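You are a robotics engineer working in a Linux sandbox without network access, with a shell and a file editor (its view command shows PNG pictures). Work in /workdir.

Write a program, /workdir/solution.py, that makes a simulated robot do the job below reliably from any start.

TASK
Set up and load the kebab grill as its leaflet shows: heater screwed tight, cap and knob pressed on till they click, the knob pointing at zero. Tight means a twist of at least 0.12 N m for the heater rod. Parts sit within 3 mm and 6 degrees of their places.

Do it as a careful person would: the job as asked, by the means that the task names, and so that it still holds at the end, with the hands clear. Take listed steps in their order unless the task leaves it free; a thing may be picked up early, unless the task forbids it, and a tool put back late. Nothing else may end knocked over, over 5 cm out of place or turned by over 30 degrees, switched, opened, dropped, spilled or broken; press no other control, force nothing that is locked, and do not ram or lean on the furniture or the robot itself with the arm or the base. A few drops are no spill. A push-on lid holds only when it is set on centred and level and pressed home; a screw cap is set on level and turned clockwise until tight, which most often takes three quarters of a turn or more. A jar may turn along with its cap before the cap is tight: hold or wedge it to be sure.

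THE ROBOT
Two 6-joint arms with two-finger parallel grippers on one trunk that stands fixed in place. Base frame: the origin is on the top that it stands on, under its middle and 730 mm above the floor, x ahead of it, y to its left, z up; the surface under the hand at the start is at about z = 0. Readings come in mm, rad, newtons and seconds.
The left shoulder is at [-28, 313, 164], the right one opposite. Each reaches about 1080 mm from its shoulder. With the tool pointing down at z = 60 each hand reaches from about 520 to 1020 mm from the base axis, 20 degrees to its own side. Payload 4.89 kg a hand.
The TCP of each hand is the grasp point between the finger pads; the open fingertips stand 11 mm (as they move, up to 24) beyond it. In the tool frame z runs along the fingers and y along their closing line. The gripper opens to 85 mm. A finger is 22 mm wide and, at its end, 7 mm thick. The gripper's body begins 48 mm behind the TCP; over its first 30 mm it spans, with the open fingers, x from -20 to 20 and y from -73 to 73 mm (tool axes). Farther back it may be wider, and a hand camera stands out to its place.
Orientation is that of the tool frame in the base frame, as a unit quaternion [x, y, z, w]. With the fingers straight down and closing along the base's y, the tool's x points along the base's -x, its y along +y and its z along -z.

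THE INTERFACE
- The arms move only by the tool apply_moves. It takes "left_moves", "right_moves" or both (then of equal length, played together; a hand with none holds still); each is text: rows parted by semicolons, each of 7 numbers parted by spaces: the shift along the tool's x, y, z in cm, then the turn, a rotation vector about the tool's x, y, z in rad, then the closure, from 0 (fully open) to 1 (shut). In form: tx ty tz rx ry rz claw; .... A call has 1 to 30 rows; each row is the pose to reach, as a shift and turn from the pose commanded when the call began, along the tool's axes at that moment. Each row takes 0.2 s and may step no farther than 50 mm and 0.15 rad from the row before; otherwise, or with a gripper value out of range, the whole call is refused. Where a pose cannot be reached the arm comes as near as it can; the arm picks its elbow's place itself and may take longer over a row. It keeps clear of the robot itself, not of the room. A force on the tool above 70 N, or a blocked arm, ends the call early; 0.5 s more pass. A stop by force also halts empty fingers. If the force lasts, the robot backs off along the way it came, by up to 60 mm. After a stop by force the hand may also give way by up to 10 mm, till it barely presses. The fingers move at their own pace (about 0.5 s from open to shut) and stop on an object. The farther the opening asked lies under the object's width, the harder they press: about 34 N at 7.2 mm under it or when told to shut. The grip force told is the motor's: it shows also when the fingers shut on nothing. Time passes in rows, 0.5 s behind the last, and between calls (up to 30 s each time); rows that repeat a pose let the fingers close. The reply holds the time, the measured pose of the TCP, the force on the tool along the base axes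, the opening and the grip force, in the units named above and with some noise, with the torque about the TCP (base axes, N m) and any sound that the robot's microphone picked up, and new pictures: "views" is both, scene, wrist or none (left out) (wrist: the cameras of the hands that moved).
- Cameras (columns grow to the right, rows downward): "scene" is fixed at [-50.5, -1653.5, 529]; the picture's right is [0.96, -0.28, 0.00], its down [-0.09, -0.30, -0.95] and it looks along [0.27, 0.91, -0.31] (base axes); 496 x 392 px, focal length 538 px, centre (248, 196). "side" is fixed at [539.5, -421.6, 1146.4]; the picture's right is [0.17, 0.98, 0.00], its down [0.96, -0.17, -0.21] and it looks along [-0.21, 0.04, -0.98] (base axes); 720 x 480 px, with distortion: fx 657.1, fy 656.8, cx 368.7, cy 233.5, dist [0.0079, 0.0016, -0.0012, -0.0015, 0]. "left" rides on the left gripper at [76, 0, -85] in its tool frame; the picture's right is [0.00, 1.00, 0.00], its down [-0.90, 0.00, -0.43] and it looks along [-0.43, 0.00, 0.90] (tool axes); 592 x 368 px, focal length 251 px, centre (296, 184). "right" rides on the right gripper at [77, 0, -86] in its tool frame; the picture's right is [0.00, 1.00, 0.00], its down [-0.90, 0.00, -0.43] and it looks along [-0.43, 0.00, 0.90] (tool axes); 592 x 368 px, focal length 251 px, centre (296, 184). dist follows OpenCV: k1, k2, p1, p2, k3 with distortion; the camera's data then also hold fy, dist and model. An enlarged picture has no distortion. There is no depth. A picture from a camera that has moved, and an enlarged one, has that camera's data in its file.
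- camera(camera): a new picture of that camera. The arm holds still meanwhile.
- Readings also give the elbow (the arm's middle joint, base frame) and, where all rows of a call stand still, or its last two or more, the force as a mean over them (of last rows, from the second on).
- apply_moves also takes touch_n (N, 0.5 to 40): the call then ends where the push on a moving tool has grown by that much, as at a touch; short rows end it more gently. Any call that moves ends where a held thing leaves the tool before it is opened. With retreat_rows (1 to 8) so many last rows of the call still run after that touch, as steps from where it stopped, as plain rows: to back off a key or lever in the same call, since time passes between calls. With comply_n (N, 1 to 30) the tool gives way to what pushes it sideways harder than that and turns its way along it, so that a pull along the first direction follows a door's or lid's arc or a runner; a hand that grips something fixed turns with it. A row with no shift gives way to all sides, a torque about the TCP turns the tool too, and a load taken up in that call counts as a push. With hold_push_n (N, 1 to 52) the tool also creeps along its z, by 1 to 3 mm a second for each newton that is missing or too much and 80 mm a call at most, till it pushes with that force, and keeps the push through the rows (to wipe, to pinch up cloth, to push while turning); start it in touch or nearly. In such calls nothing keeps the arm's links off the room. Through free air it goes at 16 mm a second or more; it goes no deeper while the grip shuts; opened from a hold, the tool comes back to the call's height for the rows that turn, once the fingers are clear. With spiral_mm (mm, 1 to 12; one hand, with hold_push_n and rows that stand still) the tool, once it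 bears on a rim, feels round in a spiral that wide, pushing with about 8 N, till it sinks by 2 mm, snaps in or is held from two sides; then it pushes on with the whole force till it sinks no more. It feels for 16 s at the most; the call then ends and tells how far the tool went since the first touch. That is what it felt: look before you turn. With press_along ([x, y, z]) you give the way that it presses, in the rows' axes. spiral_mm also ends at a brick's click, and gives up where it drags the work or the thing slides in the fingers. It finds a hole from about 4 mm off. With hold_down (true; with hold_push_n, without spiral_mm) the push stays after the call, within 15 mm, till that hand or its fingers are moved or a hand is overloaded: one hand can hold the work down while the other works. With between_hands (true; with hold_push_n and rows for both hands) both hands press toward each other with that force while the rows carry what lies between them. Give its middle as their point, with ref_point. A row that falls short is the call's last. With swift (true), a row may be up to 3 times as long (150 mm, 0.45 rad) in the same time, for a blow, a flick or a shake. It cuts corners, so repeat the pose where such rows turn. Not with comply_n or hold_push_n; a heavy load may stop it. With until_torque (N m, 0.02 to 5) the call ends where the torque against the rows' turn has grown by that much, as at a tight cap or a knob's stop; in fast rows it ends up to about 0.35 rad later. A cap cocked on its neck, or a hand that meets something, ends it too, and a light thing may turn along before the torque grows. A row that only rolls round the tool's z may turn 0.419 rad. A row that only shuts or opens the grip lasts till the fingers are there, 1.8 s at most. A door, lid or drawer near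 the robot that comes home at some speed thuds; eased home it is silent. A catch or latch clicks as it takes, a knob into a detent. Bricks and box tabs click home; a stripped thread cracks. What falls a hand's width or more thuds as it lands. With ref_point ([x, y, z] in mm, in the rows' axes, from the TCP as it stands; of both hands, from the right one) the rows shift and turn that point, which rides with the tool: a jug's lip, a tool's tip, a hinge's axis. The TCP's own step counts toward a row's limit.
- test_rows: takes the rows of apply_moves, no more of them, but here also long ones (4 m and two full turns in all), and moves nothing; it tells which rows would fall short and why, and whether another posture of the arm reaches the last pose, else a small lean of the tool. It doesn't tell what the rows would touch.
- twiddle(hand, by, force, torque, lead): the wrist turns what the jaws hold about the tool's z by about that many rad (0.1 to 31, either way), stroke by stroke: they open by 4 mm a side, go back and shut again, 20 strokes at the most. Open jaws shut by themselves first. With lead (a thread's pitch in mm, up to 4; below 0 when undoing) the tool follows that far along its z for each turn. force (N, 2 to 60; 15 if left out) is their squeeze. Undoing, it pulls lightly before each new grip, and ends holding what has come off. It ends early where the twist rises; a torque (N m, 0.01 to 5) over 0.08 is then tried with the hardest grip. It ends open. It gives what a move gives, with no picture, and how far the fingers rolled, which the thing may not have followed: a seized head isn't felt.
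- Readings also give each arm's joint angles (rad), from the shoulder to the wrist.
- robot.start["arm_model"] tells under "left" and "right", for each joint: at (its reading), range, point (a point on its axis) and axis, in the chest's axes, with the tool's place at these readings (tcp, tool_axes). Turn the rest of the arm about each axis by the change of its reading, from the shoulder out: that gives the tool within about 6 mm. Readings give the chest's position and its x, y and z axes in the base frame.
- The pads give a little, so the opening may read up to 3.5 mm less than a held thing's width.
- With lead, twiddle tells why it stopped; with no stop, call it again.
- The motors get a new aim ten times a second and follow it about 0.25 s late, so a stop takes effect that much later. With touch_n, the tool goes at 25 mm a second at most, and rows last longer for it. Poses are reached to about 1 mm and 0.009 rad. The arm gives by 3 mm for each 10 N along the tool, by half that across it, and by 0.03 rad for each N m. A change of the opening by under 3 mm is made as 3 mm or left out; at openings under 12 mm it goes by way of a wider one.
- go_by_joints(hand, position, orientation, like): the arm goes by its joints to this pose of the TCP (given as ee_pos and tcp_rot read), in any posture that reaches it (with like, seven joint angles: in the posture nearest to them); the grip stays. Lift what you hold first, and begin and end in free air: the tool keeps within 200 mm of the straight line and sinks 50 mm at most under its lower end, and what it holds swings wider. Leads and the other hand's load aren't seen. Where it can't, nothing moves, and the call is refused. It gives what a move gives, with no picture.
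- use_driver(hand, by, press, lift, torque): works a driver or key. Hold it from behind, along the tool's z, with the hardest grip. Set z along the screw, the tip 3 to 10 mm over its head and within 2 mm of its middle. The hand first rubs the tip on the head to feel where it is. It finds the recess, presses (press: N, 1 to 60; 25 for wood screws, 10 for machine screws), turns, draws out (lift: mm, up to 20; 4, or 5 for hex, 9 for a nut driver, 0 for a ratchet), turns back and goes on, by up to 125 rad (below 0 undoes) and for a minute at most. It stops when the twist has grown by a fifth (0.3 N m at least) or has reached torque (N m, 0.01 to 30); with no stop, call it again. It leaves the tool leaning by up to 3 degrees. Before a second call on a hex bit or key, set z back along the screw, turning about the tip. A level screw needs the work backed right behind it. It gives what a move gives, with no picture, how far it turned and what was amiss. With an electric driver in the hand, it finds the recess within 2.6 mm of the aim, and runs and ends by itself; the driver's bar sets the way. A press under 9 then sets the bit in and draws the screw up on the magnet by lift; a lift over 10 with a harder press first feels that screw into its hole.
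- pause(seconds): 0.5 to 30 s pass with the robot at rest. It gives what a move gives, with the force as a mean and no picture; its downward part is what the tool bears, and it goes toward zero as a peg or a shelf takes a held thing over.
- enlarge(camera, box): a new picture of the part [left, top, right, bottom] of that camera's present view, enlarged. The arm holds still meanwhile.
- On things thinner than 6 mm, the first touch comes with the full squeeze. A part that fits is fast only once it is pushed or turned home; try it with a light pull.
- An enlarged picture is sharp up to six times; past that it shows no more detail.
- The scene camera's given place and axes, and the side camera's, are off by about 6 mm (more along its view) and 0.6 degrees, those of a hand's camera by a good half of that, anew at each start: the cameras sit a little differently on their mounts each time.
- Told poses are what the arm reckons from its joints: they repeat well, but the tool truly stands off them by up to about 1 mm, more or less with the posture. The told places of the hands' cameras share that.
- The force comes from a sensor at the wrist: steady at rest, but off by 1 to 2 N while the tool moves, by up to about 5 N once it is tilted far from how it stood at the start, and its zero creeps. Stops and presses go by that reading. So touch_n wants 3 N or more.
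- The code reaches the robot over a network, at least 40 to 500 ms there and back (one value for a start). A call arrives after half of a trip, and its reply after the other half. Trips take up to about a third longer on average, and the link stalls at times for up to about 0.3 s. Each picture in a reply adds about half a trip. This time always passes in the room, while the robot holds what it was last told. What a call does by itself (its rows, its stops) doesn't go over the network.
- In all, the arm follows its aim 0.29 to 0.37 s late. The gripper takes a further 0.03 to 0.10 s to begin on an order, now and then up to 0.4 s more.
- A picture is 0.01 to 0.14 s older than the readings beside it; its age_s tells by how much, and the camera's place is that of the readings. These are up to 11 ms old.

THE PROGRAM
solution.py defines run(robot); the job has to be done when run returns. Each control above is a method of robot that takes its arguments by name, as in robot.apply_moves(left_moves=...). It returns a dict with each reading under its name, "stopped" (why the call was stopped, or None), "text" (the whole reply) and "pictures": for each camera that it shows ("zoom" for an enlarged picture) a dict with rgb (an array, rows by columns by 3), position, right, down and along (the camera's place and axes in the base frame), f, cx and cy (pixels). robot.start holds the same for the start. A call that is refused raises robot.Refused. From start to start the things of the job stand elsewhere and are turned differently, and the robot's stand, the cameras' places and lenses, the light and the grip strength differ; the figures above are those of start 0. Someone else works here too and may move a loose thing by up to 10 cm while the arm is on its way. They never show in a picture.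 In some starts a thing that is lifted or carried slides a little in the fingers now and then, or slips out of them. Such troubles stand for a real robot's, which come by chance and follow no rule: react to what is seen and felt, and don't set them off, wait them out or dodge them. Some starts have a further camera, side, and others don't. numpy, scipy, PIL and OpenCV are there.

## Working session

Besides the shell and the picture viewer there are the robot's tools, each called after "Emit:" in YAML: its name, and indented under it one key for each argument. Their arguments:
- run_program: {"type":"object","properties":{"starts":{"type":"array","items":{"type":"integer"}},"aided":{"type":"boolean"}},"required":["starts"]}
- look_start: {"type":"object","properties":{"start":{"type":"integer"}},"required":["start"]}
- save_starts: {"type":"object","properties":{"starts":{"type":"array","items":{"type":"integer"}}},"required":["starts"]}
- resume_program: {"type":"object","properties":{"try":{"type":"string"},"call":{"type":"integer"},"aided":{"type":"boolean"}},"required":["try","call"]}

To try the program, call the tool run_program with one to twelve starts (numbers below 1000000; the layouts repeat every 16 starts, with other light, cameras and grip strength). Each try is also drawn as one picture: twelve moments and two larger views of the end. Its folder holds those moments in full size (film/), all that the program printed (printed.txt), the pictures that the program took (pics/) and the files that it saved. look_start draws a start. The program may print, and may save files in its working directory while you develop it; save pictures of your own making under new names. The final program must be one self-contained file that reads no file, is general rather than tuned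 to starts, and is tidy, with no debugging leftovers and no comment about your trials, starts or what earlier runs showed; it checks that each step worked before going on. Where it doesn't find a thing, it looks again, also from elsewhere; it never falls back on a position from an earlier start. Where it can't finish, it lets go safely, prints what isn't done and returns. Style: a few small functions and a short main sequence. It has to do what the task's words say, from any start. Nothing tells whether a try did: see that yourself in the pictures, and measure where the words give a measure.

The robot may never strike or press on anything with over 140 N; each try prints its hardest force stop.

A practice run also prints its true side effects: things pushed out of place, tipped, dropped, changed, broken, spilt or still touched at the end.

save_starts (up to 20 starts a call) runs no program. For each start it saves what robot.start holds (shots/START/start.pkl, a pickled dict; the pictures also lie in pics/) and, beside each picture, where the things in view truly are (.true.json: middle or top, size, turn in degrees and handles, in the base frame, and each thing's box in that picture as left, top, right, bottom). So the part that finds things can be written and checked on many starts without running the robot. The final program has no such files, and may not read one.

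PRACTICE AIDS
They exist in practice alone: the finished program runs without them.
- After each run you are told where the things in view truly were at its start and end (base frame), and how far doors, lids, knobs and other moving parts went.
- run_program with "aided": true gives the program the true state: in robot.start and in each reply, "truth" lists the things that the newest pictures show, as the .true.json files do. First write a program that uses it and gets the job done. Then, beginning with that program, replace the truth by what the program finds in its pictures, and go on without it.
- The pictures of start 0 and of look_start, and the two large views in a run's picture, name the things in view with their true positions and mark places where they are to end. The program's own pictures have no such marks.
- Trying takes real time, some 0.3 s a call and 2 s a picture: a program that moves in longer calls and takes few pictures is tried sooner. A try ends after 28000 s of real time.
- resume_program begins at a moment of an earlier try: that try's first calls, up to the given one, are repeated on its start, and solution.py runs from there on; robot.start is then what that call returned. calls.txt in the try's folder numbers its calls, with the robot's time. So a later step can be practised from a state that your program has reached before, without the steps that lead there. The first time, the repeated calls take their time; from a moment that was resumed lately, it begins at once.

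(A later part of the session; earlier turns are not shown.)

View /workdir/tmp/m.png

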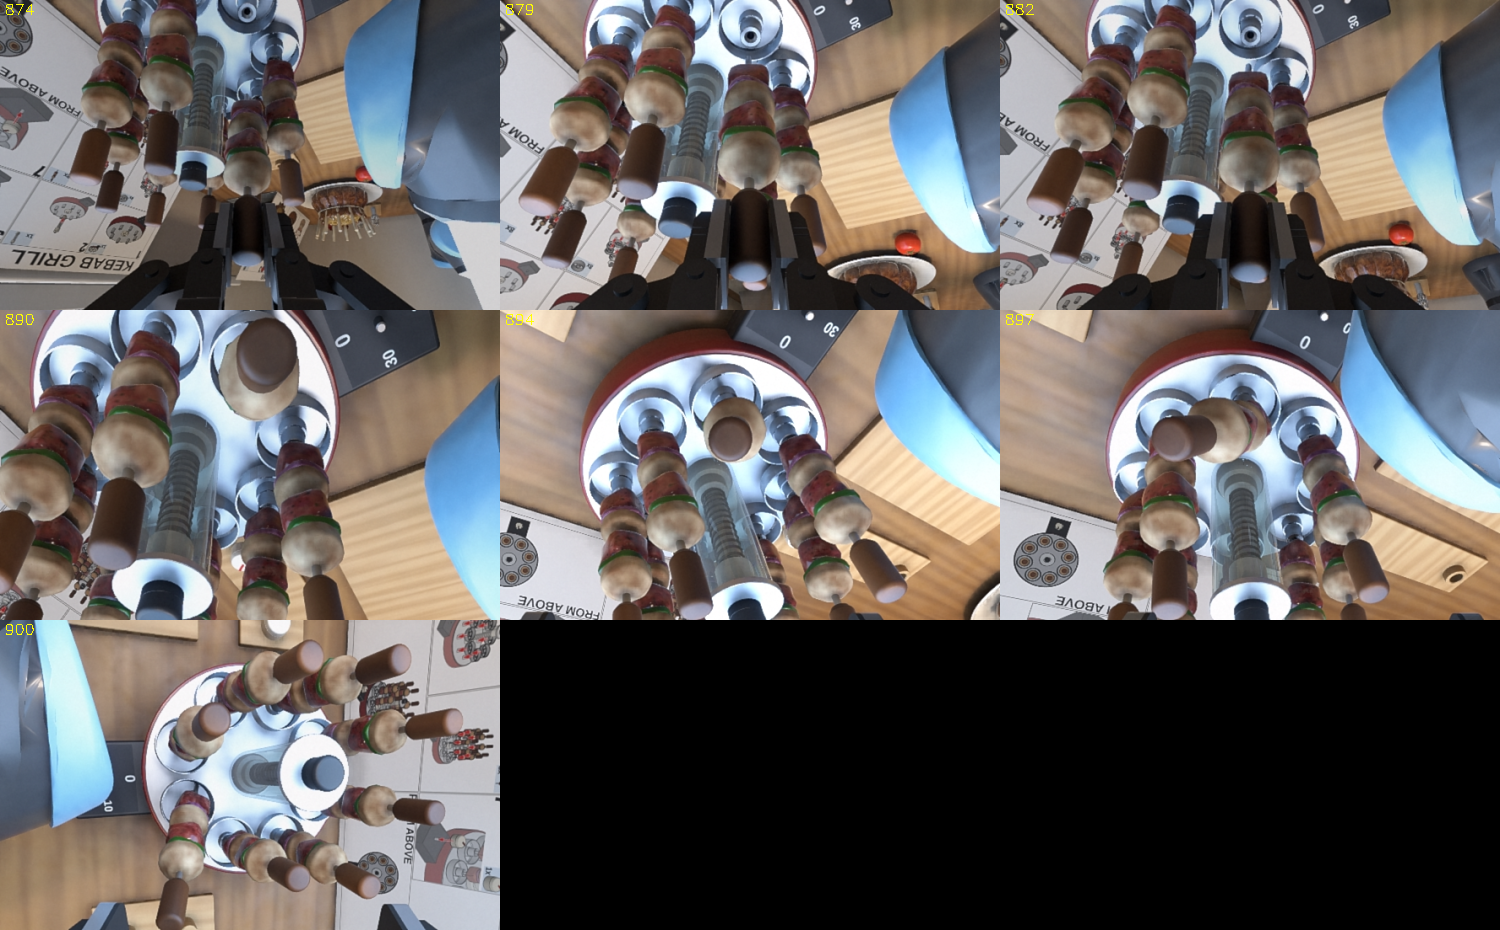

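```bash
cd /workdir; ls; ls runs | tail -20; wc -l src/*.py solution.py; cmp solution.py tmp/final_0200.py && echo same
```

```text
dev
pics
runs
shots
solution.py
src
start0
tmp
061_start184
062_start158
062_start159
062_start161
062_start162
062_start186
062_start200
063_start163
063_start164
063_start165
063_start166
063_start172
063_start176
064_start166
065_start167
065_start169
065_start171
065_start173
065_start182
065_start192
   187 src/10_base.py
    99 src/20_view.py
   268 src/30_see.py
    82 src/35_detect.py
   243 src/40_arm.py
   220 src/50_world.py
    78 src/55_survey.py
   252 src/60_plan.py
   240 src/70_hand.py
   406 src/80_steps.py
  2049 solution.py
  4124 total
same
```

```bash
cd /workdir; cat src/80_steps.py
```

```text
# ---------------------------------------------------------------- seating and fastening

def expect_depth(arm, tool, most):
    note('depth', at(arm.T) - at(tool))
    check_grip(arm)
    if height_over(arm, tool) > most:
        raise Trouble(f'the {arm.held.kind.name} does not go down')


def seat_heater(world, arm, seat):
    """Sets the heater on its thread; a hand that holds it from above also makes sure that the thread catches."""
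    tool = line_up(world, arm, seat, 19)
    lower(arm, tool, -8)
    press(arm, 8)
    if axis_of(arm.T)[2] < -0.995:
        arm.play(np.outer(np.linspace(0.2, 1, 5), np.eye(6)[5]) * min(1.6, 2.8 - abs(arm.q[5])), hold_push_n=6)
        here = arm.T
        arm.glide(shift(5 * Z) @ here, 1, touch_n=6)
        note('pull', height_over(arm, here))
        if height_over(arm, here) > 3:
            raise Trouble("the heater's thread has not caught")
        arm.glide(here)
    check_grip(arm)


def seat_tube(world, arm, seat):
    """Lowers the tube over the heater and then over the socket."""
    lower(arm, line_up(world, arm, seat, 160), -19)
    tool = line_up(world, arm, seat, 19)
    if lower(arm, tool, 2) > 4:
        press(arm, 10, spiral_mm=4)
    expect_depth(arm, tool, 3)


def seat_on_pin(world, arm, seat):
    """Sets the cap or the knob loosely on its pin."""
    tool = line_up(world, arm, seat, HANDLING[arm.held.kind].mouth + 7)
    if lower(arm, tool, 2) > 4:
        press(arm, 9, spiral_mm=4)
    expect_depth(arm, tool, 4.5)


def seat_cup(world, arm, seat):
    """Lowers a cup over its peg until the fingers are just above the other cups."""
    tool = line_up(world, arm, seat, HANDLING[CUP].mouth + 6)
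    if lower(arm, tool, -CUP_DROP, 3) > CUP_DROP + 4:
        press(arm, 8, spiral_mm=4)
    expect_depth(arm, tool, CUP_DROP + 4)


def seat_skewer(world, arm, seat):
    """Lowers a skewer's point into its peg."""
    tool = line_up(world, arm, seat, HANDLING[SKEWER].mouth + 7)
    lower(arm, tool, 12, 3)
    expect_depth(arm, tool, 10)


def screw_tight(world, heater, seat):
    """Turns the heater from above until the twist has risen to more than is asked."""
    heater.T = world.grill.T @ seat @ shift((heater.T[2, 3] - PLATE) * Z)
    leg = grips_of(HANDLING[HEATER].holds[:1]).some([0]).on_the_spot(world, heater.T)
    reach_for(world, heater, leg)
    for _ in range(4):
        text = world.call('twiddle', hand=leg.arm.side, by=20, force=25, torque=TIGHT, lead=2.4)['text']
        leg.arm.closure = 1 - leg.arm.read('opening') / 85
        if 'rose to the torque' in text:
            let_go(leg.arm, leg.opening, 60)
            return leg.arm
    raise Trouble('the heater does not come tight')


def press_home(world, part, seat):
    """Presses the cap or the knob on with the shut fingertips, harder and harder until it clicks."""
    part.T = world.grill.T @ seat
    leg = presses(part.kind).on_the_spot(world, part.T)
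    arm, tool = leg.arm, part.T @ leg.grip
    with arm.trying(tool):
        hover_over(part, leg)
        arm.glide(shift(12 * Z) @ tool, 5, touch_n=6)
        if -9 < lower(arm, tool, 10) < 0:
            for force in (15, 25, 35, 45, 52):
                if not world.clicked:
                    press(arm, force, 8)
        let_go(arm, 0, 60)
        if not world.clicked:
            raise Trouble(f'the {part.kind.name} does not click')
    part.clicked_on = True
    arm.grip(44)


def set_knob(world, knob, seat):
    """Presses the knob on, and turns it until its mark points at zero."""
    if not knob.clicked_on:
        press_home(world, knob, seat)
    grips = grips_of(HANDLING[KNOB].holds[:1])
    for attempt in range(10):
        goal = world.grill.T @ seat
        angle = mark_angle(goal, world.look(knob.middle, 200, [130], base=0, wish=from_aside(attempt)))
        note('mark', angle and np.degrees(angle))
        if angle is not None and abs(angle) < rad(2):
            return
        if angle is not None:
            knob.T, strokes = goal @ turn(Z, angle), turn(Z, np.linspace(0, -np.clip(angle, -0.5, 0.5), 9)[1:])
            leg = grips.leg(world, grips.rate(world, knob.T), grips.rate(world, knob.T @ strokes[-1]), goal, True)
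            reach_for(world, knob, leg)
            leg.arm.close_on(leg.width, 25)
            leg.arm.move(knob.T @ strokes @ inv(knob.T) @ leg.arm.T, until_torque=0.4)
            let_go(leg.arm, leg.opening)
    raise Trouble('the knob does not point at zero')


TIGHT = 0.2
SEATING = {HEATER: seat_heater, TUBE: seat_tube, CAP: seat_on_pin,
           CUP: seat_cup, SKEWER: seat_skewer, KNOB: seat_on_pin}
FASTENING = {HEATER: screw_tight, CAP: press_home, KNOB: set_knob}


def sits(world, part, seat, above=6):
    """Whether a part is where it can only be if it is on its seat."""
    local = inv(world.grill.T @ seat) @ part.T
    return norm(at(local)[:2]) < 6 and -6 < local[2, 3] < above and local[2, 2] > np.cos(rad(7))


def shows_seated(world, part, seat, views):
    goal = Part(part.kind, world.grill.T @ seat)
    fit = refine(goal, views, 6, 0.06, world.besides(part), (0.1, 0.1, part.kind is not SKEWER, 1, 1, 0), goal.T, 5)
    note('confirm', part.kind.name, fit.score, at(fit.T) - at(goal.T), np.degrees(rotvec(inv(goal.T) @ fit.T)))
    return fit.score > 0.6 * STOCK[part.kind][1] and sits(world, fit, seat)


def finish(world, part, seat, arm=None):
    """Fastens a part that is on its seat; unless it has clicked, looks at it from the arm's place or farther off."""
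    if part.kind in FASTENING:
        arm = FASTENING[part.kind](world, part, seat)
    part.T = world.grill.T @ seat
    if not (part.clicked_on or arm and shows_seated(world, part, seat, [arm.photo(part.outline(), 120)])):
        outward = unit(unit(at(part.T) - at(world.grill.T) - PLATE * Z) + Z)
        views = world.look(part.middle, 250, [300], wish=lambda sights: 20 * (1 + axis_of(sights) @ outward))
        if not shows_seated(world, part, seat, views):
            raise Trouble(f'the {part.kind.name} does not sit right')
    part.placed = True


def install(world, part, leg, seat):
    """Carries a part to its seat, seats it and lets go."""
    arm, hover = leg.arm, hover_height(part.kind)
    pick_up(world, part, leg)
    with arm.trying(leg.goal @ leg.grip):
        arm.travel(joints_for(arm.side, shift(hover * Z) @ leg.goal @ leg.grip))
        for attempt in range(3):
            try:
                SEATING[part.kind](world, arm, seat)
                break
            except Trouble as trouble:
                note('again:', trouble)
                check_grip(arm)
                rise = max(0, hover - height_over(arm, leg.goal @ inv(arm.grasp)))
                if not lift(arm, np.linspace(0, rise * Z, 8)[1:]):
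                    break
                if attempt == 2:
                    raise
    let_go(arm, leg.opening, 60)
    finish(world, part, seat, arm)


def set_aside(world, part, seat):
    """Moves a part to a free place; ground that is known only from afar is looked at first."""
    for _ in range(4):
        leg = relay_leg(world, part, seat)
        there = Part(part.kind, leg.goal)
        note('relay', leg.cost, leg.arm.side, axis_of(leg.grip), at(leg.goal), axis_of(leg.goal))
        if world.scanned(there.outline()).all():
            pick_up(world, part, leg)
            return put_down(leg)
        world.scan_closely(*world.look(there.middle, 250, [380]), there.middle)
    raise Trouble(f'no free place for the {part.kind.name}')


# ---------------------------------------------------------------- working through the leaflet

def peg_leg(world, peg, way):
    """The best grip on one of the grill's pegs that closes along a way, both in the grill's frame."""
    grips, T = grips_of([Hold(15, (PLATE + 6,), (0, 15, -15, 30, -30), (11,))] * 2), world.grill.T
    grips.poses = pointing(Z, peg, np.cross(way, Z)) @ turn(Z, np.repeat(circle(2), 5)) @ grips.poses
    costs = np.where(np.arange(len(SPINS)) > 0, np.inf, grips.rate(world, T))
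    return grips.leg(world, costs, costs, T @ shift(way), True)


def drag_grill(world, goal):
    """Takes the bare grill by the peg that has the longest way to go, and drags that one to its place."""
    grill, move = world.grill, inv(world.grill.T) @ goal
    legs = [peg_leg(world, peg, way) for peg, way in zip(PEGS, apply(move, PEGS) - PEGS)]
    leg = min(legs, key=lambda leg: leg.cost - norm(at(leg.goal) - at(grill.T)))
    reach_for(world, grill, leg)
    leg.arm.close_on(leg.width, 20)
    leg.arm.glide(leg.goal @ leg.grip, 2, touch_n=25)
    let_go(leg.arm, leg.opening)
    check_grill(world)


def make_room(world):
    """Turns and shifts the grill a little, if it stands so that no hand could get at the knob once it is loaded."""
    T = world.grill.T
    note('knob cost', knob_cost(world, T))
    if knob_cost(world, T) < 6.5:
        return
    moves = product([0 * Z, *20 * ring(8)], rad([0, 12, -12, 19, -19, 24, -24]))
    step, angle = min(moves, key=lambda move: stand_cost(world, *move))
    goal = shift(step) @ T @ turn(Z, angle)
    note('stand', step, np.degrees(angle), knob_cost(world, goal), stand_cost(world, step, angle))
    for _ in range(7):
        try:
            if norm(apply(world.grill.T - goal, PEGS), axis=1).max() > 5:
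                drag_grill(world, goal)
        except Trouble as trouble:
            note('!!', world.robot.n, trouble)
            empty_hands(world)
            check_grill(world)
    note('== stand', at(world.grill.T) - at(T), np.degrees(rotvec(inv(T) @ world.grill.T)), knob_cost(world, world.grill.T), world)


def open_seats(world, kind):
    """The seats of a kind that are still empty, those far from the shoulders and the waiting parts first."""
    taken = [at(part.T) for part in world.all(kind) if part.placed]
    seats = [s for s in HANDLING[kind].seats if all(norm(at(world.grill.T @ s) - place) > 20 for place in taken)]
    shoulders = [arm.base for arm in world.arms]
    waiting = [part.middle for part in world.loose(kind)] or [world.grill.middle]

    def remoteness(seat):
        place = at(world.grill.T @ seat)
        return 3 * norm(place - shoulders, axis=1).min() + norm(place - waiting, axis=1).min()
    return sorted(seats, key=remoteness, reverse=True)


def on_the_grill(world):
    """The loose parts that reach over the grill's plate."""
    room = cylinder(at(world.grill.T) + PLATE * Z, at(world.grill.T) + 250 * Z, 106)[None]
    loose = [part for part in world.parts if not part.placed]
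    return [part for part in loose if cylinder_distance(part.spheres()[:, :3], room).min() < 0]


def verify(world, sightings):
    """Takes in the missing parts that also show from close by, and strikes off what was thought to be there."""
    for sighting in (sighting for sighting in sightings if world.missing(sighting.kind)):
        with suppress(Trouble):
            kind, views = sighting.kind, close_views(world, sighting)[0]
            part = fit_closely(world, sighting, views)
            note('inspect?', part.kind.name, at(sighting.T), sighting.score, at(part.T), part.score)
            if part.score < STOCK[kind][1] * (1.4 if kind.clear else 1) or overlap(part, world.rivals(kind, views)):
                world.mirages.append(sighting)
                continue
            for other in [other for other in world.parts if overlap(part, [other])]:
                world.lose(other)
            world.parts.append(part)
            world.map_room()


def look_for(world, kind, hints, most):
    """Searches the table for missing parts in so many places at most: those near the hints, and the less searched."""
    def visits(place):
        return sum(norm(place - other) < 60 for sought, other in world.searched if sought is kind)

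    hints = np.multiply(hints, (1, 1, 0))
    places = [*hints, *grid(np.arange(60, 600, 170), world.grill.middle[1] + np.arange(-660, 700, 220), [0])]
    for middle in sorted(places, key=lambda p: norm(p - hints, axis=1).min() + 150 * visits(p))[:most]:
        if not world.missing(kind):
            return
        with suppress(Trouble):
            views = world.look(middle, 380, [600], wish=from_aside(visits(middle)))
            note('look_for', kind.name, middle)
            box = middle[:2] + [[-190], [190]]
            verify(world, detect(kind, views, box, world.rivals(kind, views), 2, world.credit))
        world.searched.append((kind, middle))


def next_part(world, kind):
    """The loose part to be moved next: one that is in the way, else one of the kind that lies free and cannot wait."""
    while world.lost:
        part = world.lost.pop()
        look_for(world, part.kind, [part.middle], 5)
    middle = np.r_[np.mean(usual_box(world, kind), 0), 0]
    feet = [arm.base + 110 * unit(middle - arm.base) for arm in world.arms]
    look_for(world, kind, [middle] + feet, 7 if world.loose(kind) else 30)
    choice = on_the_grill(world) or world.loose(kind)
    if not choice:
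        raise Trouble(f'a {kind.name} was not found')
    urgent = [part for part in choice if not can_wait(world, part)]

    def rank(part):
        delay = min(burden(world, part), 3) or -2 * (part in urgent)
        return part.tries + delay, min(norm(part.middle - other.middle) for other in urgent or [world.grill])
    return min(choice, key=rank)


def advance(world, kind):
    """Does the next thing towards filling a seat of a kind."""
    part = next_part(world, kind)
    seats = open_seats(world, part.kind)
    if part.clicked_on:
        return finish(world, part, seats[0])
    part.tries += 1
    if part.tries > 2:
        middle = part.middle if part.tries % 2 else world.grill.middle
        with suppress(Trouble):
            world.see_through(*world.look(middle, 520, [760], wish=from_aside(part.tries)), middle)
    for _ in range(3):
        inspect(world, part)
        for seat in seats if part.kind is kind else ():
            if sits(world, part, seat, 15 if kind is HEATER else 6) and (kind not in FASTENING or part.tries % 2 == 0):
                return finish(world, part, seat)
        seat = next((s for s in seats if seat_costs(world, part.kind, s)[1].min() < np.inf), seats[0])
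        grips, end = seat_costs(world, part.kind, seat)
        if part.kind is kind and end.min() == np.inf and not on_the_grill(world):
            raise Trouble(f"the {kind.name}'s seat is out of reach")
        leg = grips.leg(world, grips.rate(world, part.T), end, world.grill.T @ seat, kind is KNOB)
        note('leg', leg.cost, leg.arm.side, axis_of(leg.grip), leg.opening)
        if part.kind is kind and leg.cost < np.inf:
            return install(world, part, leg, seat)
        set_aside(world, part, seat)
        if part.kind is not kind or on_the_grill(world):
            break


def empty_hands(world):
    """Puts down what is still held, strikes off what has slipped out, and takes the hands up."""
    for arm in world.arms:
        if arm.held and in_hand(arm):
            put_down(way_down(world, arm))
        elif arm.held:
            world.lose(let_go(arm, max(arm.read('opening'), arm.width) + 8))
        elif at(arm.T)[2] < 250:
            back_off(arm)


def fill(world, kind):
    """Fills all seats of a kind; after a trouble it tidies up and goes on, unless many moves have filled none."""
    idle, trouble = 0, None
    while open_seats(world, kind):
        left = len(open_seats(world, kind))
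        try:
            if trouble:
                empty_hands(world)
                check_grill(world)
            trouble = None
            advance(world, kind)
        except Trouble as error:
            trouble = error
            note('!!', world.robot.n, trouble)
        idle = 0 if len(open_seats(world, kind)) < left else idle + (1 if world.loose(kind) else 4)
        note('==', kind.name, len(open_seats(world, kind)), world)
        if idle > PATIENCE:
            raise trouble or Trouble(f'no {kind.name} gets to its seat')


def stand_clear(world):
    """Lets go of whatever is held, at the worst by lowering it until it touches, and takes both arms out of the way."""
    with suppress(Trouble):
        empty_hands(world)
    for arm in world.arms:
        with suppress(Trouble):
            if arm.held:
                lower(arm, arm.T, at(arm.T)[2])
                let_go(arm, arm.width + 10)
            arm.rest()


def find_tube(world, views):
    """Checks the likeliest sightings of the tube from close by, as much else looks like clear glass from afar."""
    box = usual_box(world, TUBE)
    verify(world, detect(TUBE, views, box, world.parts, 5, world.credit))
    look_for(world, TUBE, [np.r_[np.mean(box, 0), 0]], 12)


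def get_ready(world):
    """Raises the hands, measures their strength, surveys the table (twice if need be) and makes sure of the tube."""
    for arm in world.arms:
        arm.glide(shift(100 * Z) @ arm.T, 30)
        arm.grip(0)
        arm.strength = arm.read('gripper_force')
        note('strength', arm.strength)
        arm.grip(85)
    yaws = [arm.q[0] for arm in world.arms]
    try:
        views = survey(world, yaws)
    except Trouble as trouble:
        note('!!', world.robot.n, 'survey', trouble)
        views = survey(world, yaws)
    find_tube(world, views)


def run(robot):
    world = World(robot)
    try:
        get_ready(world)
        note('== stock', [len(world.all(kind)) for kind in STOCK], world)
        make_room(world)
        for kind in HANDLING:
            fill(world, kind)
    except Exception as error:
        print(f'Stopped: {error}.')
    stand_clear(world)
    missing = {kind.name: world.missing(kind) + len(world.loose(kind)) for kind in HANDLING}
    missing = ', '.join(f'{count} x {name}' for name, count in missing.items() if count)
    print(f'Not in place: {missing}.' if missing else 'The grill is set up and loaded.')
```

```bash
cd /workdir; cat src/70_hand.py
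```

```text
# ---------------------------------------------------------------- handling a part

def at_rest(fit, views, others, levels):
    """A new fit for a part that stands or lies flat at one of these heights, unless the views speak against it."""
    kind, up = fit.kind, round(fit.T[2, 2])
    axis = up * Z if up else unit(axis_of(fit.T) * (1, 1, 0))
    bottom = fit.middle[2] - (kind.length / 2 if up else kind.radius)
    middle = fit.middle + min(np.subtract(levels, bottom), key=abs) * Z
    level = Part(kind, pointing(axis, middle) @ inv(kind.middle))
    level = refine(level, views, 3, 0.02, others, (1, 1, 0, 0, 0, not up), shift(middle), 3)
    nearly = axis @ axis_of(fit.T) > np.cos(rad(7 if up else 3.5))
    note('  rest', fit.score, level.score, bottom, axis_of(fit.T))
    if min(levels) - 8 < bottom < max(levels) + 4 and (nearly or level.score > 0.9 * fit.score):
        return Part(kind, level.T, 1.1 * max(fit.score, level.score))
    return Part(kind, pointing(axis_of(fit.T), at(fit.T)), fit.score)


def fit_closely(world, part, views):
    """A part's pose from close views; a small one is tried in all its attitudes."""
    kind, others, guesses = part.kind, world.besides(part), [part.T]
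    if kind.length < 30:
        guesses += [shift(part.middle - at(T @ kind.middle)) @ T for group in attitudes_of(kind) for T in group]
    swing = 0.06 if kind in (HEATER, TUBE) else 0.2
    levels = [PLATE] if norm((part.middle - world.grill.middle)[:2]) < GRILL.radius else [0, world.BOARD]
    fits = [at_rest(refine(Part(kind, T), views, 9, swing, others, rounds=6), views, others, levels) for T in guesses]
    sunk = cylinder_distance(np.array([fit.middle for fit in fits]), world.grill.solids()[:2]) < 0
    over = np.array([fit.T[2, 2] < -0.5 and kind is not KNOB for fit in fits])
    return fits[np.argmax([fit.score for fit in fits] * np.select([sunk, over], [0.1, 0.7], 1))]


def from_aside(turns):
    """A wish to look straight down at first, and from another side with every turn after that."""
    wanted = axis_of(turn(Z, 2.4 * turns) @ turn(Y, 0.35 * (turns > 0)) @ DOWN)
    return lambda sights: 20 * (1 - axis_of(sights) @ wanted)


def close_views(world, part):
    """Two views of a part from close by, and the point that they are aimed at."""
    middle = at(part.T @ shift(0.65 * part.kind.length * Z))
    return world.look(middle, 250, [330 if part.kind.length > 100 else 220], wish=from_aside(part.tries - 1)), middle


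def inspect(world, part):
    """Measures a loose part and the ground around it from close by; a part that is not there is struck off."""
    kind, (views, middle) = part.kind, close_views(world, part)
    fit = fit_closely(world, part, views)
    note('inspect', kind.name, at(fit.T), axis_of(fit.T), fit.score, 'moved', norm(fit.middle - part.middle))
    if fit.score < STOCK[kind][1]:
        world.lose(part)
        world.mirages.append(part)
        raise Trouble(f'a {kind.name} is not where it was seen')
    part.T, part.score = fit.T, fit.score
    world.scan_closely(*views, middle)
    if kind is KNOB:
        find_mark(world, part, views)


def find_mark(world, knob, views):
    """Turns the knob's frame so that its z comes out of the marked end and its x runs along the mark."""
    over = knob.T @ shift(KNOB.length * Z) @ DOWN
    for T in sorted([knob.T, over], key=lambda T: -T[2, 2]):
        if abs(T[2, 2]) < 0.8:
            wanted = unit(axis_of(T) + Z)
            views = world.look(knob.middle, 220, [150], base=0, wish=lambda sights: 30 * (1 + axis_of(sights) @ wanted))
        angle = mark_angle(T, views)
        if angle is not None or T[2, 2] < -0.8 and (T is knob.T or knob.tries > 2):
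            knob.T = T @ turn(Z, angle or 0)
            return
    raise Trouble("the knob's mark does not show")


def hover_over(part, leg):
    """Takes the hand, opened for a grip, above a part."""
    if leg.cost == np.inf:
        raise Trouble(f'the {part.kind.name} is out of reach')
    leg.arm.other.rest()
    leg.arm.grip(leg.opening)
    leg.arm.travel(joints_for(leg.arm.side, raised(part.T @ leg.grip, RISE)))


def reach_for(world, part, leg):
    """Checks from above that the part is still there, and takes the open hand down around it."""
    arm, name = leg.arm, part.kind.name
    with arm.trying(part.T @ leg.grip):
        hover_over(part, leg)
        view = arm.photo(part.outline(), 110)
        seen = refine(part, [view], 4, 0.03, world.besides(part), (1, 1, 0, 0, 0, not part.upright), shift(part.middle))
        note('check', name, seen.score, seen.middle - part.middle)
        if seen.score < 0.6 * STOCK.get(part.kind, (1, 0.25))[1] or norm(seen.middle - part.middle) > 5:
            raise Trouble(f'the {name} has been moved')
        part.T = seen.T
        if not arm.glide(raised(part.T @ leg.grip, 20), 5, touch_n=6)['stopped']:
            arm.glide(part.T @ leg.grip, 2, touch_n=4)
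        if norm(at(arm.T) - at(part.T @ leg.grip)) > 4:
            raise Trouble(f'the fingers met something beside the {name}')


def lift(arm, offsets):
    """Takes the held part up through these offsets, and says whether it came freely; if not, sets it back."""
    start = arm.T
    stopped = arm.move(shift(offsets) @ start, touch_n=10)['stopped']
    caught = (stopped or arm.read('ft_force')[2] < -10) and in_hand(arm)
    if caught:
        arm.glide(start)
    return not caught


def pick_up(world, part, leg):
    arm, step = leg.arm, sidestep(world, part)
    reach_for(world, part, leg)
    arm.close_on(leg.width, HANDLING[part.kind].force, HANDLING[part.kind].least)
    grasp, start = inv(arm.T) @ part.T, arm.T
    arm.held, arm.grasp = part, pointing(axis_of(grasp) * (1, 0, 1), at(grasp) * (1, 0, 1), grasp[:3, 0])
    world.clicked = False
    with arm.trying(part.T @ leg.grip):
        check_grip(arm)
        if not lift(arm, step + np.outer([3, 7, 12], Z)):
            let_go(arm, leg.opening)
            raise Trouble(f'the {part.kind.name} is caught')
        check_grip(arm)
    arm.glide(shift(RISE * Z) @ start, 15)
    check_grip(arm)


def in_hand(arm):
    return -4.5 < arm.read('opening') - arm.width < 3 and arm.read('gripper_force') > 4


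def check_grip(arm):
    if not in_hand(arm):
        raise Trouble(f'the {arm.held.kind.name} is not in the hand')


def back_off(arm, rise=RISE):
    arm.move(raised(arm.T, np.linspace(0, rise, 8)[1:]))


def let_go(arm, opening, rise=RISE):
    """Opens the hand and takes it up; gives the part that it held."""
    part = arm.held
    if part:
        part.T, arm.held = arm.holding().T, None
    arm.grip(opening)
    back_off(arm, rise)
    return part


def put_down(leg):
    """Takes the held part to the leg's goal and sets it down there."""
    arm, tool = leg.arm, leg.goal @ leg.grip
    with arm.trying(tool):
        arm.travel(joints_for(arm.side, raised(tool, RISE)))
    check_grip(arm)
    if not arm.glide(shift(18 * Z) @ tool, 5, touch_n=5)['stopped']:
        arm.glide(shift(-1 * Z) @ tool, 1.5, touch_n=3)
    check_grip(arm)
    let_go(arm, leg.opening)


def fit_in_hand(arm, view, others):
    """The held part's pose: much as it was gripped, unless the view clearly says that it has slid between the pads."""
    held, pads = arm.holding(), arm.T @ shift((fingertip(arm.width) - 11) * Z)
    firm = (1, 0.6, 0.1, 0.2, 1 if held.kind is SKEWER else 0.3, 0.1)
    fits = [refine(held, [view], 1.5, 0.02, others, firm, pads, 3, 0.2)]
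    for pivot in (0, -0.17, 0.17, -0.35, 0.35):
        slid = Part(held.kind, pads @ turn(Y, pivot) @ inv(pads) @ held.T)
        fits.append(refine(slid, [view], 4, 0.08, others, (1, 0.3, 1, 0.1, 1, 0.1), pads, 5, 0.2))
    slides = inv(pads) @ np.array([fit.T for fit in fits]) @ inv(held.T) @ pads
    likely = np.exp(-(norm(at(slides), axis=1) / 16) ** 2 - dot(rotvec(slides), rotvec(slides))) * ([1.3] + [1] * 5)
    note('  hand', *[x for j in (0, 1 + np.argmax((likely * [f.score for f in fits])[1:])) for x in (fits[j].score, at(slides[j]), np.degrees(rotvec(slides[j])), '*' * int(j == np.argmax(likely * [f.score for f in fits])))])
    return fits[np.argmax(likely * [fit.score for fit in fits])]


def sight_seat(world, arm, seat):
    """Measures the held part and the grill in one view; gives the part's pose now and at its seat."""
    kind = arm.held.kind
    check_grip(arm)
    pegs = apply(world.grill.T, PEGS + PEG_TOP * Z)
    pegs = pegs[np.argsort(norm(pegs - at(world.grill.T @ seat) + 60 * arm.T[:3, 0], axis=1))[:2]]
    view = arm.photo(np.vstack([arm.holding().outline(), at(world.grill.T @ seat), pegs]), 150)
    others = [part for part in world.parts if part is not arm.held and part is not world.grill]
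    held = fit_in_hand(arm, view, others)
    grill = Part(world.grill_kind(), world.grill.T)
    grill = refine(grill, [view], 4, 0.01, others + [held], (1, 1, 0, 0, 0, 1), grill.T)
    note('line_up', kind.name, 'grill', grill.score, at(grill.T) - at(world.grill.T))
    if min(held.score, grill.score) < 0.1:
        raise Trouble(f'the {kind.name} or its seat does not show')
    twist = kind is KNOB and mark_angle(held.T, [view])
    note('  twist', twist and np.degrees(twist))
    if twist and abs(twist) > 0.2:
        held.T = held.T @ turn(Z, twist)
    arm.grasp = inv(arm.T) @ held.T
    world.move_grill(grill.T)
    goal = world.grill.T @ seat
    return held.T, goal if kind is KNOB else pointing(Z, at(goal), held.T[:3, 0])


def line_up(world, arm, seat, height):
    """Brings the held part to a height right above its seat; gives the tool's pose at the seat."""
    for _ in range(4):
        now, goal = sight_seat(world, arm, seat)
        tool = goal @ inv(arm.grasp)
        q = joints_for(arm.side, shift(np.outer([height, CUP_DROP * (arm.held.kind is CUP)], Z)) @ tool)
        if arm.clearance(q, world.obstacles(arm), arm.width).min() < -4:
            raise Trouble(f'the {arm.held.kind.name} has slid too far in the hand')
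        steady(arm, shift(height * Z) @ tool)
        if norm((at(now) - at(goal))[:2]) < 3 and norm(rotvec(goal @ inv(now))) < 0.04:
            return tool
    raise Trouble(f'the {arm.held.kind.name} could not be lined up')


def steady(arm, tool):
    """Takes the tool to a pose, and corrects what it still lacks, as it counts at the held part's lower end."""
    for _ in range(3):
        if arm.glide(tool, 6, touch_n=8)['stopped']:
            raise Trouble(f'the {arm.held.kind.name} met something')
        if norm(at((arm.T - tool) @ arm.grasp)[:2]) < 0.4:
            break


def height_over(arm, tool):
    return (at(arm.T) - at(tool))[2]


def lower(arm, tool, depth=0.0, force=5):
    """Lowers the tool gently towards a pose, or a depth beyond it; gives how far above it the tool has stopped."""
    gap = height_over(arm, tool)
    while gap + depth > 0.5:
        gap = max(gap - 55, -depth)
        if arm.glide(shift(gap * Z) @ tool, 2, touch_n=force)['stopped']:
            break
    note('gap', height_over(arm, tool))
    return height_over(arm, tool)


def press(arm, force, rows=2, **options):
    """Pushes straight down with a force."""
    return arm.play(np.zeros((rows, 6)), hold_push_n=force, press_along=(-arm.T[2, :3]).tolist(), **options)
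```

```bash
cd /workdir; cat src/10_base.py src/20_view.py
```

```text
"""Sets up and loads the kebab grill: heater, glass tube, cap, drip cups, skewers, knob.

Lengths are in mm, angles in rad, and a pose is a 4 x 4 matrix (or a stack of them) in the base frame.
"""
from contextlib import contextmanager, suppress
from dataclasses import dataclass, replace
from functools import lru_cache
from itertools import product

import cv2
import numpy as np
from scipy import ndimage
from scipy.optimize import least_squares
from scipy.spatial.transform import Rotation

cv2.setNumThreads(1)
X, Y, Z = np.eye(3)
rad, norm, inv = np.radians, np.linalg.norm, np.linalg.inv
rng = np.random.default_rng(0)


class Trouble(Exception):
    """A step did not work, but may be tried again."""


# ---------------------------------------------------------------- geometry

def pose(axes=np.eye(3), place=(0, 0, 0)):
    axes, place = np.asarray(axes, float), np.asarray(place, float)
    T = np.zeros(np.broadcast_shapes(axes.shape[:-2], place.shape[:-1]) + (4, 4))
    T[..., :3, :3], T[..., :3, 3], T[..., 3, 3] = axes, place, 1
    return T


def shift(offset):
    return pose(place=offset)


def turn(axis, angle=1.0):
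    vector = np.asarray(angle, float)[..., None] * axis
    return pose(Rotation.from_rotvec(vector.reshape(-1, 3)).as_matrix().reshape(vector.shape + (3,)))


def at(T):
    return T[..., :3, 3]


def axis_of(T):
    return T[..., :3, 2]


def apply(T, points):
    return points @ np.swapaxes(T[..., :3, :3], -1, -2) + T[..., None, :3, 3]


def dot(a, b):
    return (a * b).sum(-1)


def unit(v):
    return v / (norm(v, axis=-1, keepdims=True) + 1e-9)


def pointing(axis, place=(0, 0, 0), towards=(0.0007, 0.0011, 1)):
    """The pose whose z is the given axis and whose x is nearest to `towards`."""
    z = unit(np.asarray(axis, float))
    y = unit(np.cross(z, towards))
    return pose(np.stack([np.cross(y, z), y, z], -1), place)


def rotvec(T):
    return Rotation.from_matrix(T[..., :3, :3]).as_rotvec()


def grid(*ranges):
    return np.stack(np.meshgrid(*ranges, indexing='ij'), -1).reshape(-1, len(ranges))


def circle(n):
    return np.arange(n) * 2 * np.pi / n


def ring(n):
    """Level unit vectors all round."""
    return np.c_[np.cos(circle(n)), np.sin(circle(n)), np.zeros(n)]


def cylinder(start, end, radius):
    return np.r_[start, end, radius]


def cylinder_distance(points, cylinders):
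    """Distance from each point to the nearest of the solid cylinders."""
    start, end, radius = cylinders[:, :3], cylinders[:, 3:6], cylinders[:, 6]
    middle, axis, half = (start + end) / 2, unit(end - start), norm(end - start, axis=1) / 2
    along = points @ axis.T - dot(middle, axis)
    squared = dot(points, points)[..., None] - 2 * points @ middle.T + dot(middle, middle) - along ** 2
    a, r = np.abs(along) - half, np.sqrt(np.maximum(squared, 0)) - radius
    return np.where((a > 0) & (r > 0), np.sqrt(a * a + r * r), np.maximum(a, r)).min(-1)


# ---------------------------------------------------------------- the robot's body

MIRROR = {'right': np.array([1, 1, 1]), 'left': np.array([1, -1, 1])}
SHOULDER = np.array([60, -420, 164.0])
UPPER, FORE, SIDEWAYS, WRIST, TOOL = 425, 392, 134, 100, 242
LIMITS = np.array([[-2.9, 2.9], [-1.6, 1.9], [0.25, 2.8], [-1.1, 4.7], [0.2, 2.9], [-2.9, 2.9]])
MAST = np.array([cylinder((12, 0, 0), (12, 0, 100), 48), cylinder((75, 0, 105), (-85, 0, 105), 32),
                 cylinder((14, 0, 110), (-180, 0, 860), 22), cylinder((-170, -130, 860), (-170, 130, 860), 90)])
FEET = np.array([cylinder(SHOULDER * m * (1, 1, 0), SHOULDER * m - 76 * Z, 102) for m in MIRROR.values()])
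CAMERA = pose([[0, -0.903, -0.43], [1, 0, 0], [0, -0.43, 0.903]], (77, 0, -86))
DOWN = turn(Y, np.pi)


def skeleton(side, q):
    """The arm's links as (start, end, radius), from the foot to the flange, and the tool's pose."""
    yaw, lean, bend, pitch, tilt, roll = np.moveaxis(np.asarray(q, float)[..., None], -2, 0)
    ahead = np.cos(yaw) * X + np.sin(yaw) * Y
    side_way = np.cross(Z, ahead)

    def leaning(angle):
        return np.sin(angle) * ahead + np.cos(angle) * Z

    base = SHOULDER + 0 * ahead
    elbow = base + UPPER * leaning(lean)
    wrist = elbow + FORE * leaning(lean + bend)
    link = leaning(lean + bend - pitch + np.pi / 2)
    z = side_way * np.cos(tilt) - leaning(lean + bend - pitch) * np.sin(tilt)
    x = -link * np.cos(roll) - np.cross(z, link) * np.sin(roll)
    knee = wrist + SIDEWAYS * side_way
    head = knee + WRIST * link
    links = [(base - 164 * Z, base + 10 * Z, 70), (base + 50 * side_way, base + 150 * side_way, 66),
             (base + 138 * side_way, elbow + 138 * side_way, 54), (elbow + 150 * side_way, elbow + 10 * side_way, 68),
             (elbow + 7 * side_way, wrist + 7 * side_way, 48), (wrist - 20 * side_way, knee, 48),
             (knee - 22 * link, head, 48), (head - 22 * z, head + 85 * z, 46)]
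    m = MIRROR[side]
    tool = pose(np.stack([x * m, np.cross(z * m, x * m), z * m], -1), (head + TOOL * z) * m)
    return [(a * m, b * m, r) for a, b, r in links], tool


def joints_for(side, T):
    """Joint angles that put the tool at these poses, in the arm's usual posture; NaN where there are none."""
    m = MIRROR[side]
    x, z = T[..., :3, 0] * m, axis_of(T) * m
    head = at(T) * m - TOOL * z - SHOULDER
    with np.errstate(invalid='ignore', divide='ignore'):
        yaw = np.arctan2(head[..., 1], head[..., 0]) - np.arcsin(SIDEWAYS / np.hypot(head[..., 0], head[..., 1]))
        ahead = np.cos(yaw)[..., None] * X + np.sin(yaw)[..., None] * Y
        link = unit(np.cross(z, np.cross(Z, ahead)))
        out, up = dot(head - WRIST * link, ahead), dot(head - WRIST * link, Z)
        bend = np.arccos((out ** 2 + up ** 2 - UPPER ** 2 - FORE ** 2) / (2 * UPPER * FORE))
        lean = np.arctan2(out, up) - np.arctan2(FORE * np.sin(bend), UPPER + FORE * np.cos(bend))
        q = np.stack([yaw, lean, bend, lean + bend - np.arctan2(-link[..., 2], dot(link, ahead)),
                      np.arccos(dot(z, np.cross(Z, ahead))), np.arctan2(-dot(x, np.cross(z, link)), -dot(x, link))], -1)
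    q = (q - LIMITS.mean(1) + np.pi) % (2 * np.pi) - np.pi + LIMITS.mean(1)
    return np.where(((q >= LIMITS[:, 0]) & (q <= LIMITS[:, 1])).all(-1, keepdims=True), q, np.nan)


def fingertip(opening):
    """How far the fingertips stand beyond the TCP."""
    return 24 - 13 * (np.minimum(opening, 85) / 85) ** 2.5


def hand_spheres(opening):
    """Spheres (x, y, z, radius) that cover the gripper and its camera, in the tool's frame."""
    y, tip = opening / 2, fingertip(opening)
    outer = np.array([0, 53 + 11 * opening / 85, -62 - 24 * opening / 85, 16])
    finger = [(x, y + 3.3, tip - z, 3.5) for x in (-7.5, 0, 7.5) for z in (3.5, 11, 19, 28)]
    finger += [(x, y + 8, tip - z, 5.5) for x in (-3, 3) for z in (11, 20, 29)]
    finger += [(x, y + out, tip - z, 12) for x in (-6, 6) for out, z in ((10, 43), (22, 50))]
    finger += [outer, (outer + (0, y + 22, tip - 50, 20)) / 2, (0, 15 + y / 3, -62, 21), (0, 27, -85, 21)]
    body = [(0, 0, -122, 44), (-44, 0, -94, 22), (-44, 0, -110, 22), (81, 0, -100, 24), (55, 0, -118, 12)]
    return np.vstack([finger, np.multiply(finger, (1, -1, 1, 1)), body])


def link_spheres(links):
    """Spheres along the moving links: their centres, radii and link numbers."""
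    spheres = [(a + (b - a) * t, r, k) for k, ((a, b, r), n) in enumerate(zip(links, (0, 3, 8, 3, 9, 4, 3, 4)))
               for t in np.linspace(0, 1, n)]
    centres, radii, numbers = zip(*spheres)
    return np.stack(centres, -2), np.array(radii, float), np.array(numbers)


def segment_distance(points, start, end):
    span = (end - start)[..., None, :]
    offset = points - start[..., None, :]
    return norm(offset - np.clip(dot(offset, span) / dot(span, span), 0, 1)[..., None] * span, axis=-1)


# ---------------------------------------------------------------- pictures

class View:
    """A picture with its camera's pose; `hidden` marks the pixels that are not to be looked at."""

    def __init__(self, picture, arm, robot_spheres):
        axes = Rotation.from_matrix(np.stack([picture[k] for k in ('right', 'down', 'along')], -1)).as_matrix()
        self.told = pose(axes, picture['position'])
        self.side, self.T = arm.side, self.told @ arm.mount
        self.f, self.centre = picture['f'], np.array([picture['cx'], picture['cy']]) - 0.5
        self.rgb, self.robot = picture['rgb'], robot_spheres
        self.hide(())

    def hide(self, parts):
        """Marks the robot and these parts as hidden."""
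        layer.cache_clear()
        self.hidden = np.zeros(self.rgb.shape[:2], np.uint8)
        for *centre, radius in np.vstack([self.robot] + [part.spheres() + (0, 0, 0, 3) for part in parts]):
            outline = apply(pointing(centre - at(self.T), centre), radius * ring(12))
            if self.depth(outline).min() > 5:
                cv2.fillConvexPoly(self.hidden, self.project(outline).round().astype(np.int32), 1)

    def depth(self, points):
        return (points - at(self.T)) @ axis_of(self.T)

    def project(self, points):
        local = (points - at(self.T)) @ self.T[:3, :3]
        return self.centre + self.f * local[..., :2] / np.maximum(local[..., 2:], 1)


def sample(image, pixels, outside=0):
    """The image's values at these pixels, of any shape."""
    flat = np.asarray(pixels, np.float32).reshape(-1, 2)
    rows = np.resize(flat, (-(-len(flat) // 1024), 1024, 2))
    values = cv2.remap(image, rows, None, cv2.INTER_LINEAR, borderValue=(outside,) * 4)
    return values.reshape(rows.shape[0] * 1024, -1)[:len(flat)].reshape(pixels.shape[:-1] + image.shape[2:])


def stereo(a, b, middle, near, far):
    """Surface points around `middle`, between two depths, from two views that were taken side by side."""
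    if (at(b.T) - at(a.T)) @ a.T[:3, 0] < 0:
        a, b = b, a
    base = at(b.T) - at(a.T)
    axes = pointing(base, towards=axis_of(a.T))[:3, :3] @ [[0, 0, 1], [0, -1, 0], [1, 0, 0]]
    least = int(a.f * norm(base) / far)
    count = (int(a.f * norm(base) / near) - least) // 16 * 16 + 16
    local = (middle - at(a.T)) @ axes
    height, width = a.hidden.shape
    pixels = grid(np.arange(height) - height / 2, np.arange(-count, width) - width / 2)[:, ::-1].reshape(height, -1, 2)
    rays = (pixels / a.f + local[:2] / local[2]) @ axes[:, :2].T + axes[:, 2]
    seen = a.project(at(a.T) + 1000 * rays), b.project(at(b.T) + 1000 * (rays - least / a.f * axes[:, 0]))
    images = [cv2.GaussianBlur(sample(view.rgb, p), (0, 0), 0.8) for view, p in zip((a, b), seen)]
    matcher = cv2.StereoSGBM_create(0, count, 5, P1=600, P2=4000, disp12MaxDiff=1, preFilterCap=31, uniquenessRatio=10,
                                    speckleWindowSize=200, speckleRange=1, mode=cv2.STEREO_SGBM_MODE_SGBM_3WAY)
    disparity = matcher.compute(*images) / 16
    points = at(a.T) + rays * (a.f * norm(base) / (np.maximum(disparity, 1) + least))[..., None]
    good = (disparity > 1) & (disparity < count - 2)
    for view in (a, b):
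        good &= sample(view.hidden, view.project(points), 1) == 0
    return points[good]


def levelled(points):
    """Surface points, raised or lowered so that the table's top among them lies at zero."""
    plan = np.c_[points[:, :2] - points[:, :2].mean(0), np.ones(len(points))]
    low = np.abs(points[:, 2]) < 25
    plane = np.r_[0, 0, np.percentile(points[low, 2], 35)]
    for tolerance in (8, 5, 3, 2, 2):
        near = np.abs(points[:, 2] - plan @ plane) < tolerance
        plane = np.linalg.lstsq(plan[near], points[near, 2], rcond=None)[0]
    return points - np.outer(plan @ plane, Z)


def agreement(points, view, surface):
    """For each point: 1 if the surface seen from a view passes through it, -1 if it lies beyond it, else 0."""
    depths = np.full(np.add(view.hidden.shape, 4) // 2, np.nan)
    rows, columns = depths.shape

    def cells(p):
        return tuple(np.clip(view.project(p) / 2 + 1, 0, (columns - 1, rows - 1)).astype(int).T[::-1])

    np.fmin.at(depths, cells(surface), view.depth(surface))
    depths[[0, -1]] = depths[:, [0, -1]] = np.nan
    gap = depths[cells(points)] - view.depth(points)
    return (np.abs(gap) < 14).astype(int) - (gap > 22)


def height_map(points, corner, shape, cell, share, least):
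    """The height under which a share of each cell's points lie; NaN for cells with too few."""
    cells = np.round((points[:, :2] - corner) / cell).astype(int)
    inside = ((cells >= 0) & (cells < shape)).all(1)
    numbers, z = np.ravel_multi_index(cells[inside].T, shape), points[inside, 2]
    order = np.lexsort((z, numbers))
    numbers, first, count = np.unique(numbers[order], return_index=True, return_counts=True)
    heights = np.full(shape, np.nan)
    heights.flat[numbers[count >= least]] = z[order][first + (share * (count - 1)).astype(int)][count >= least]
    return heights
```

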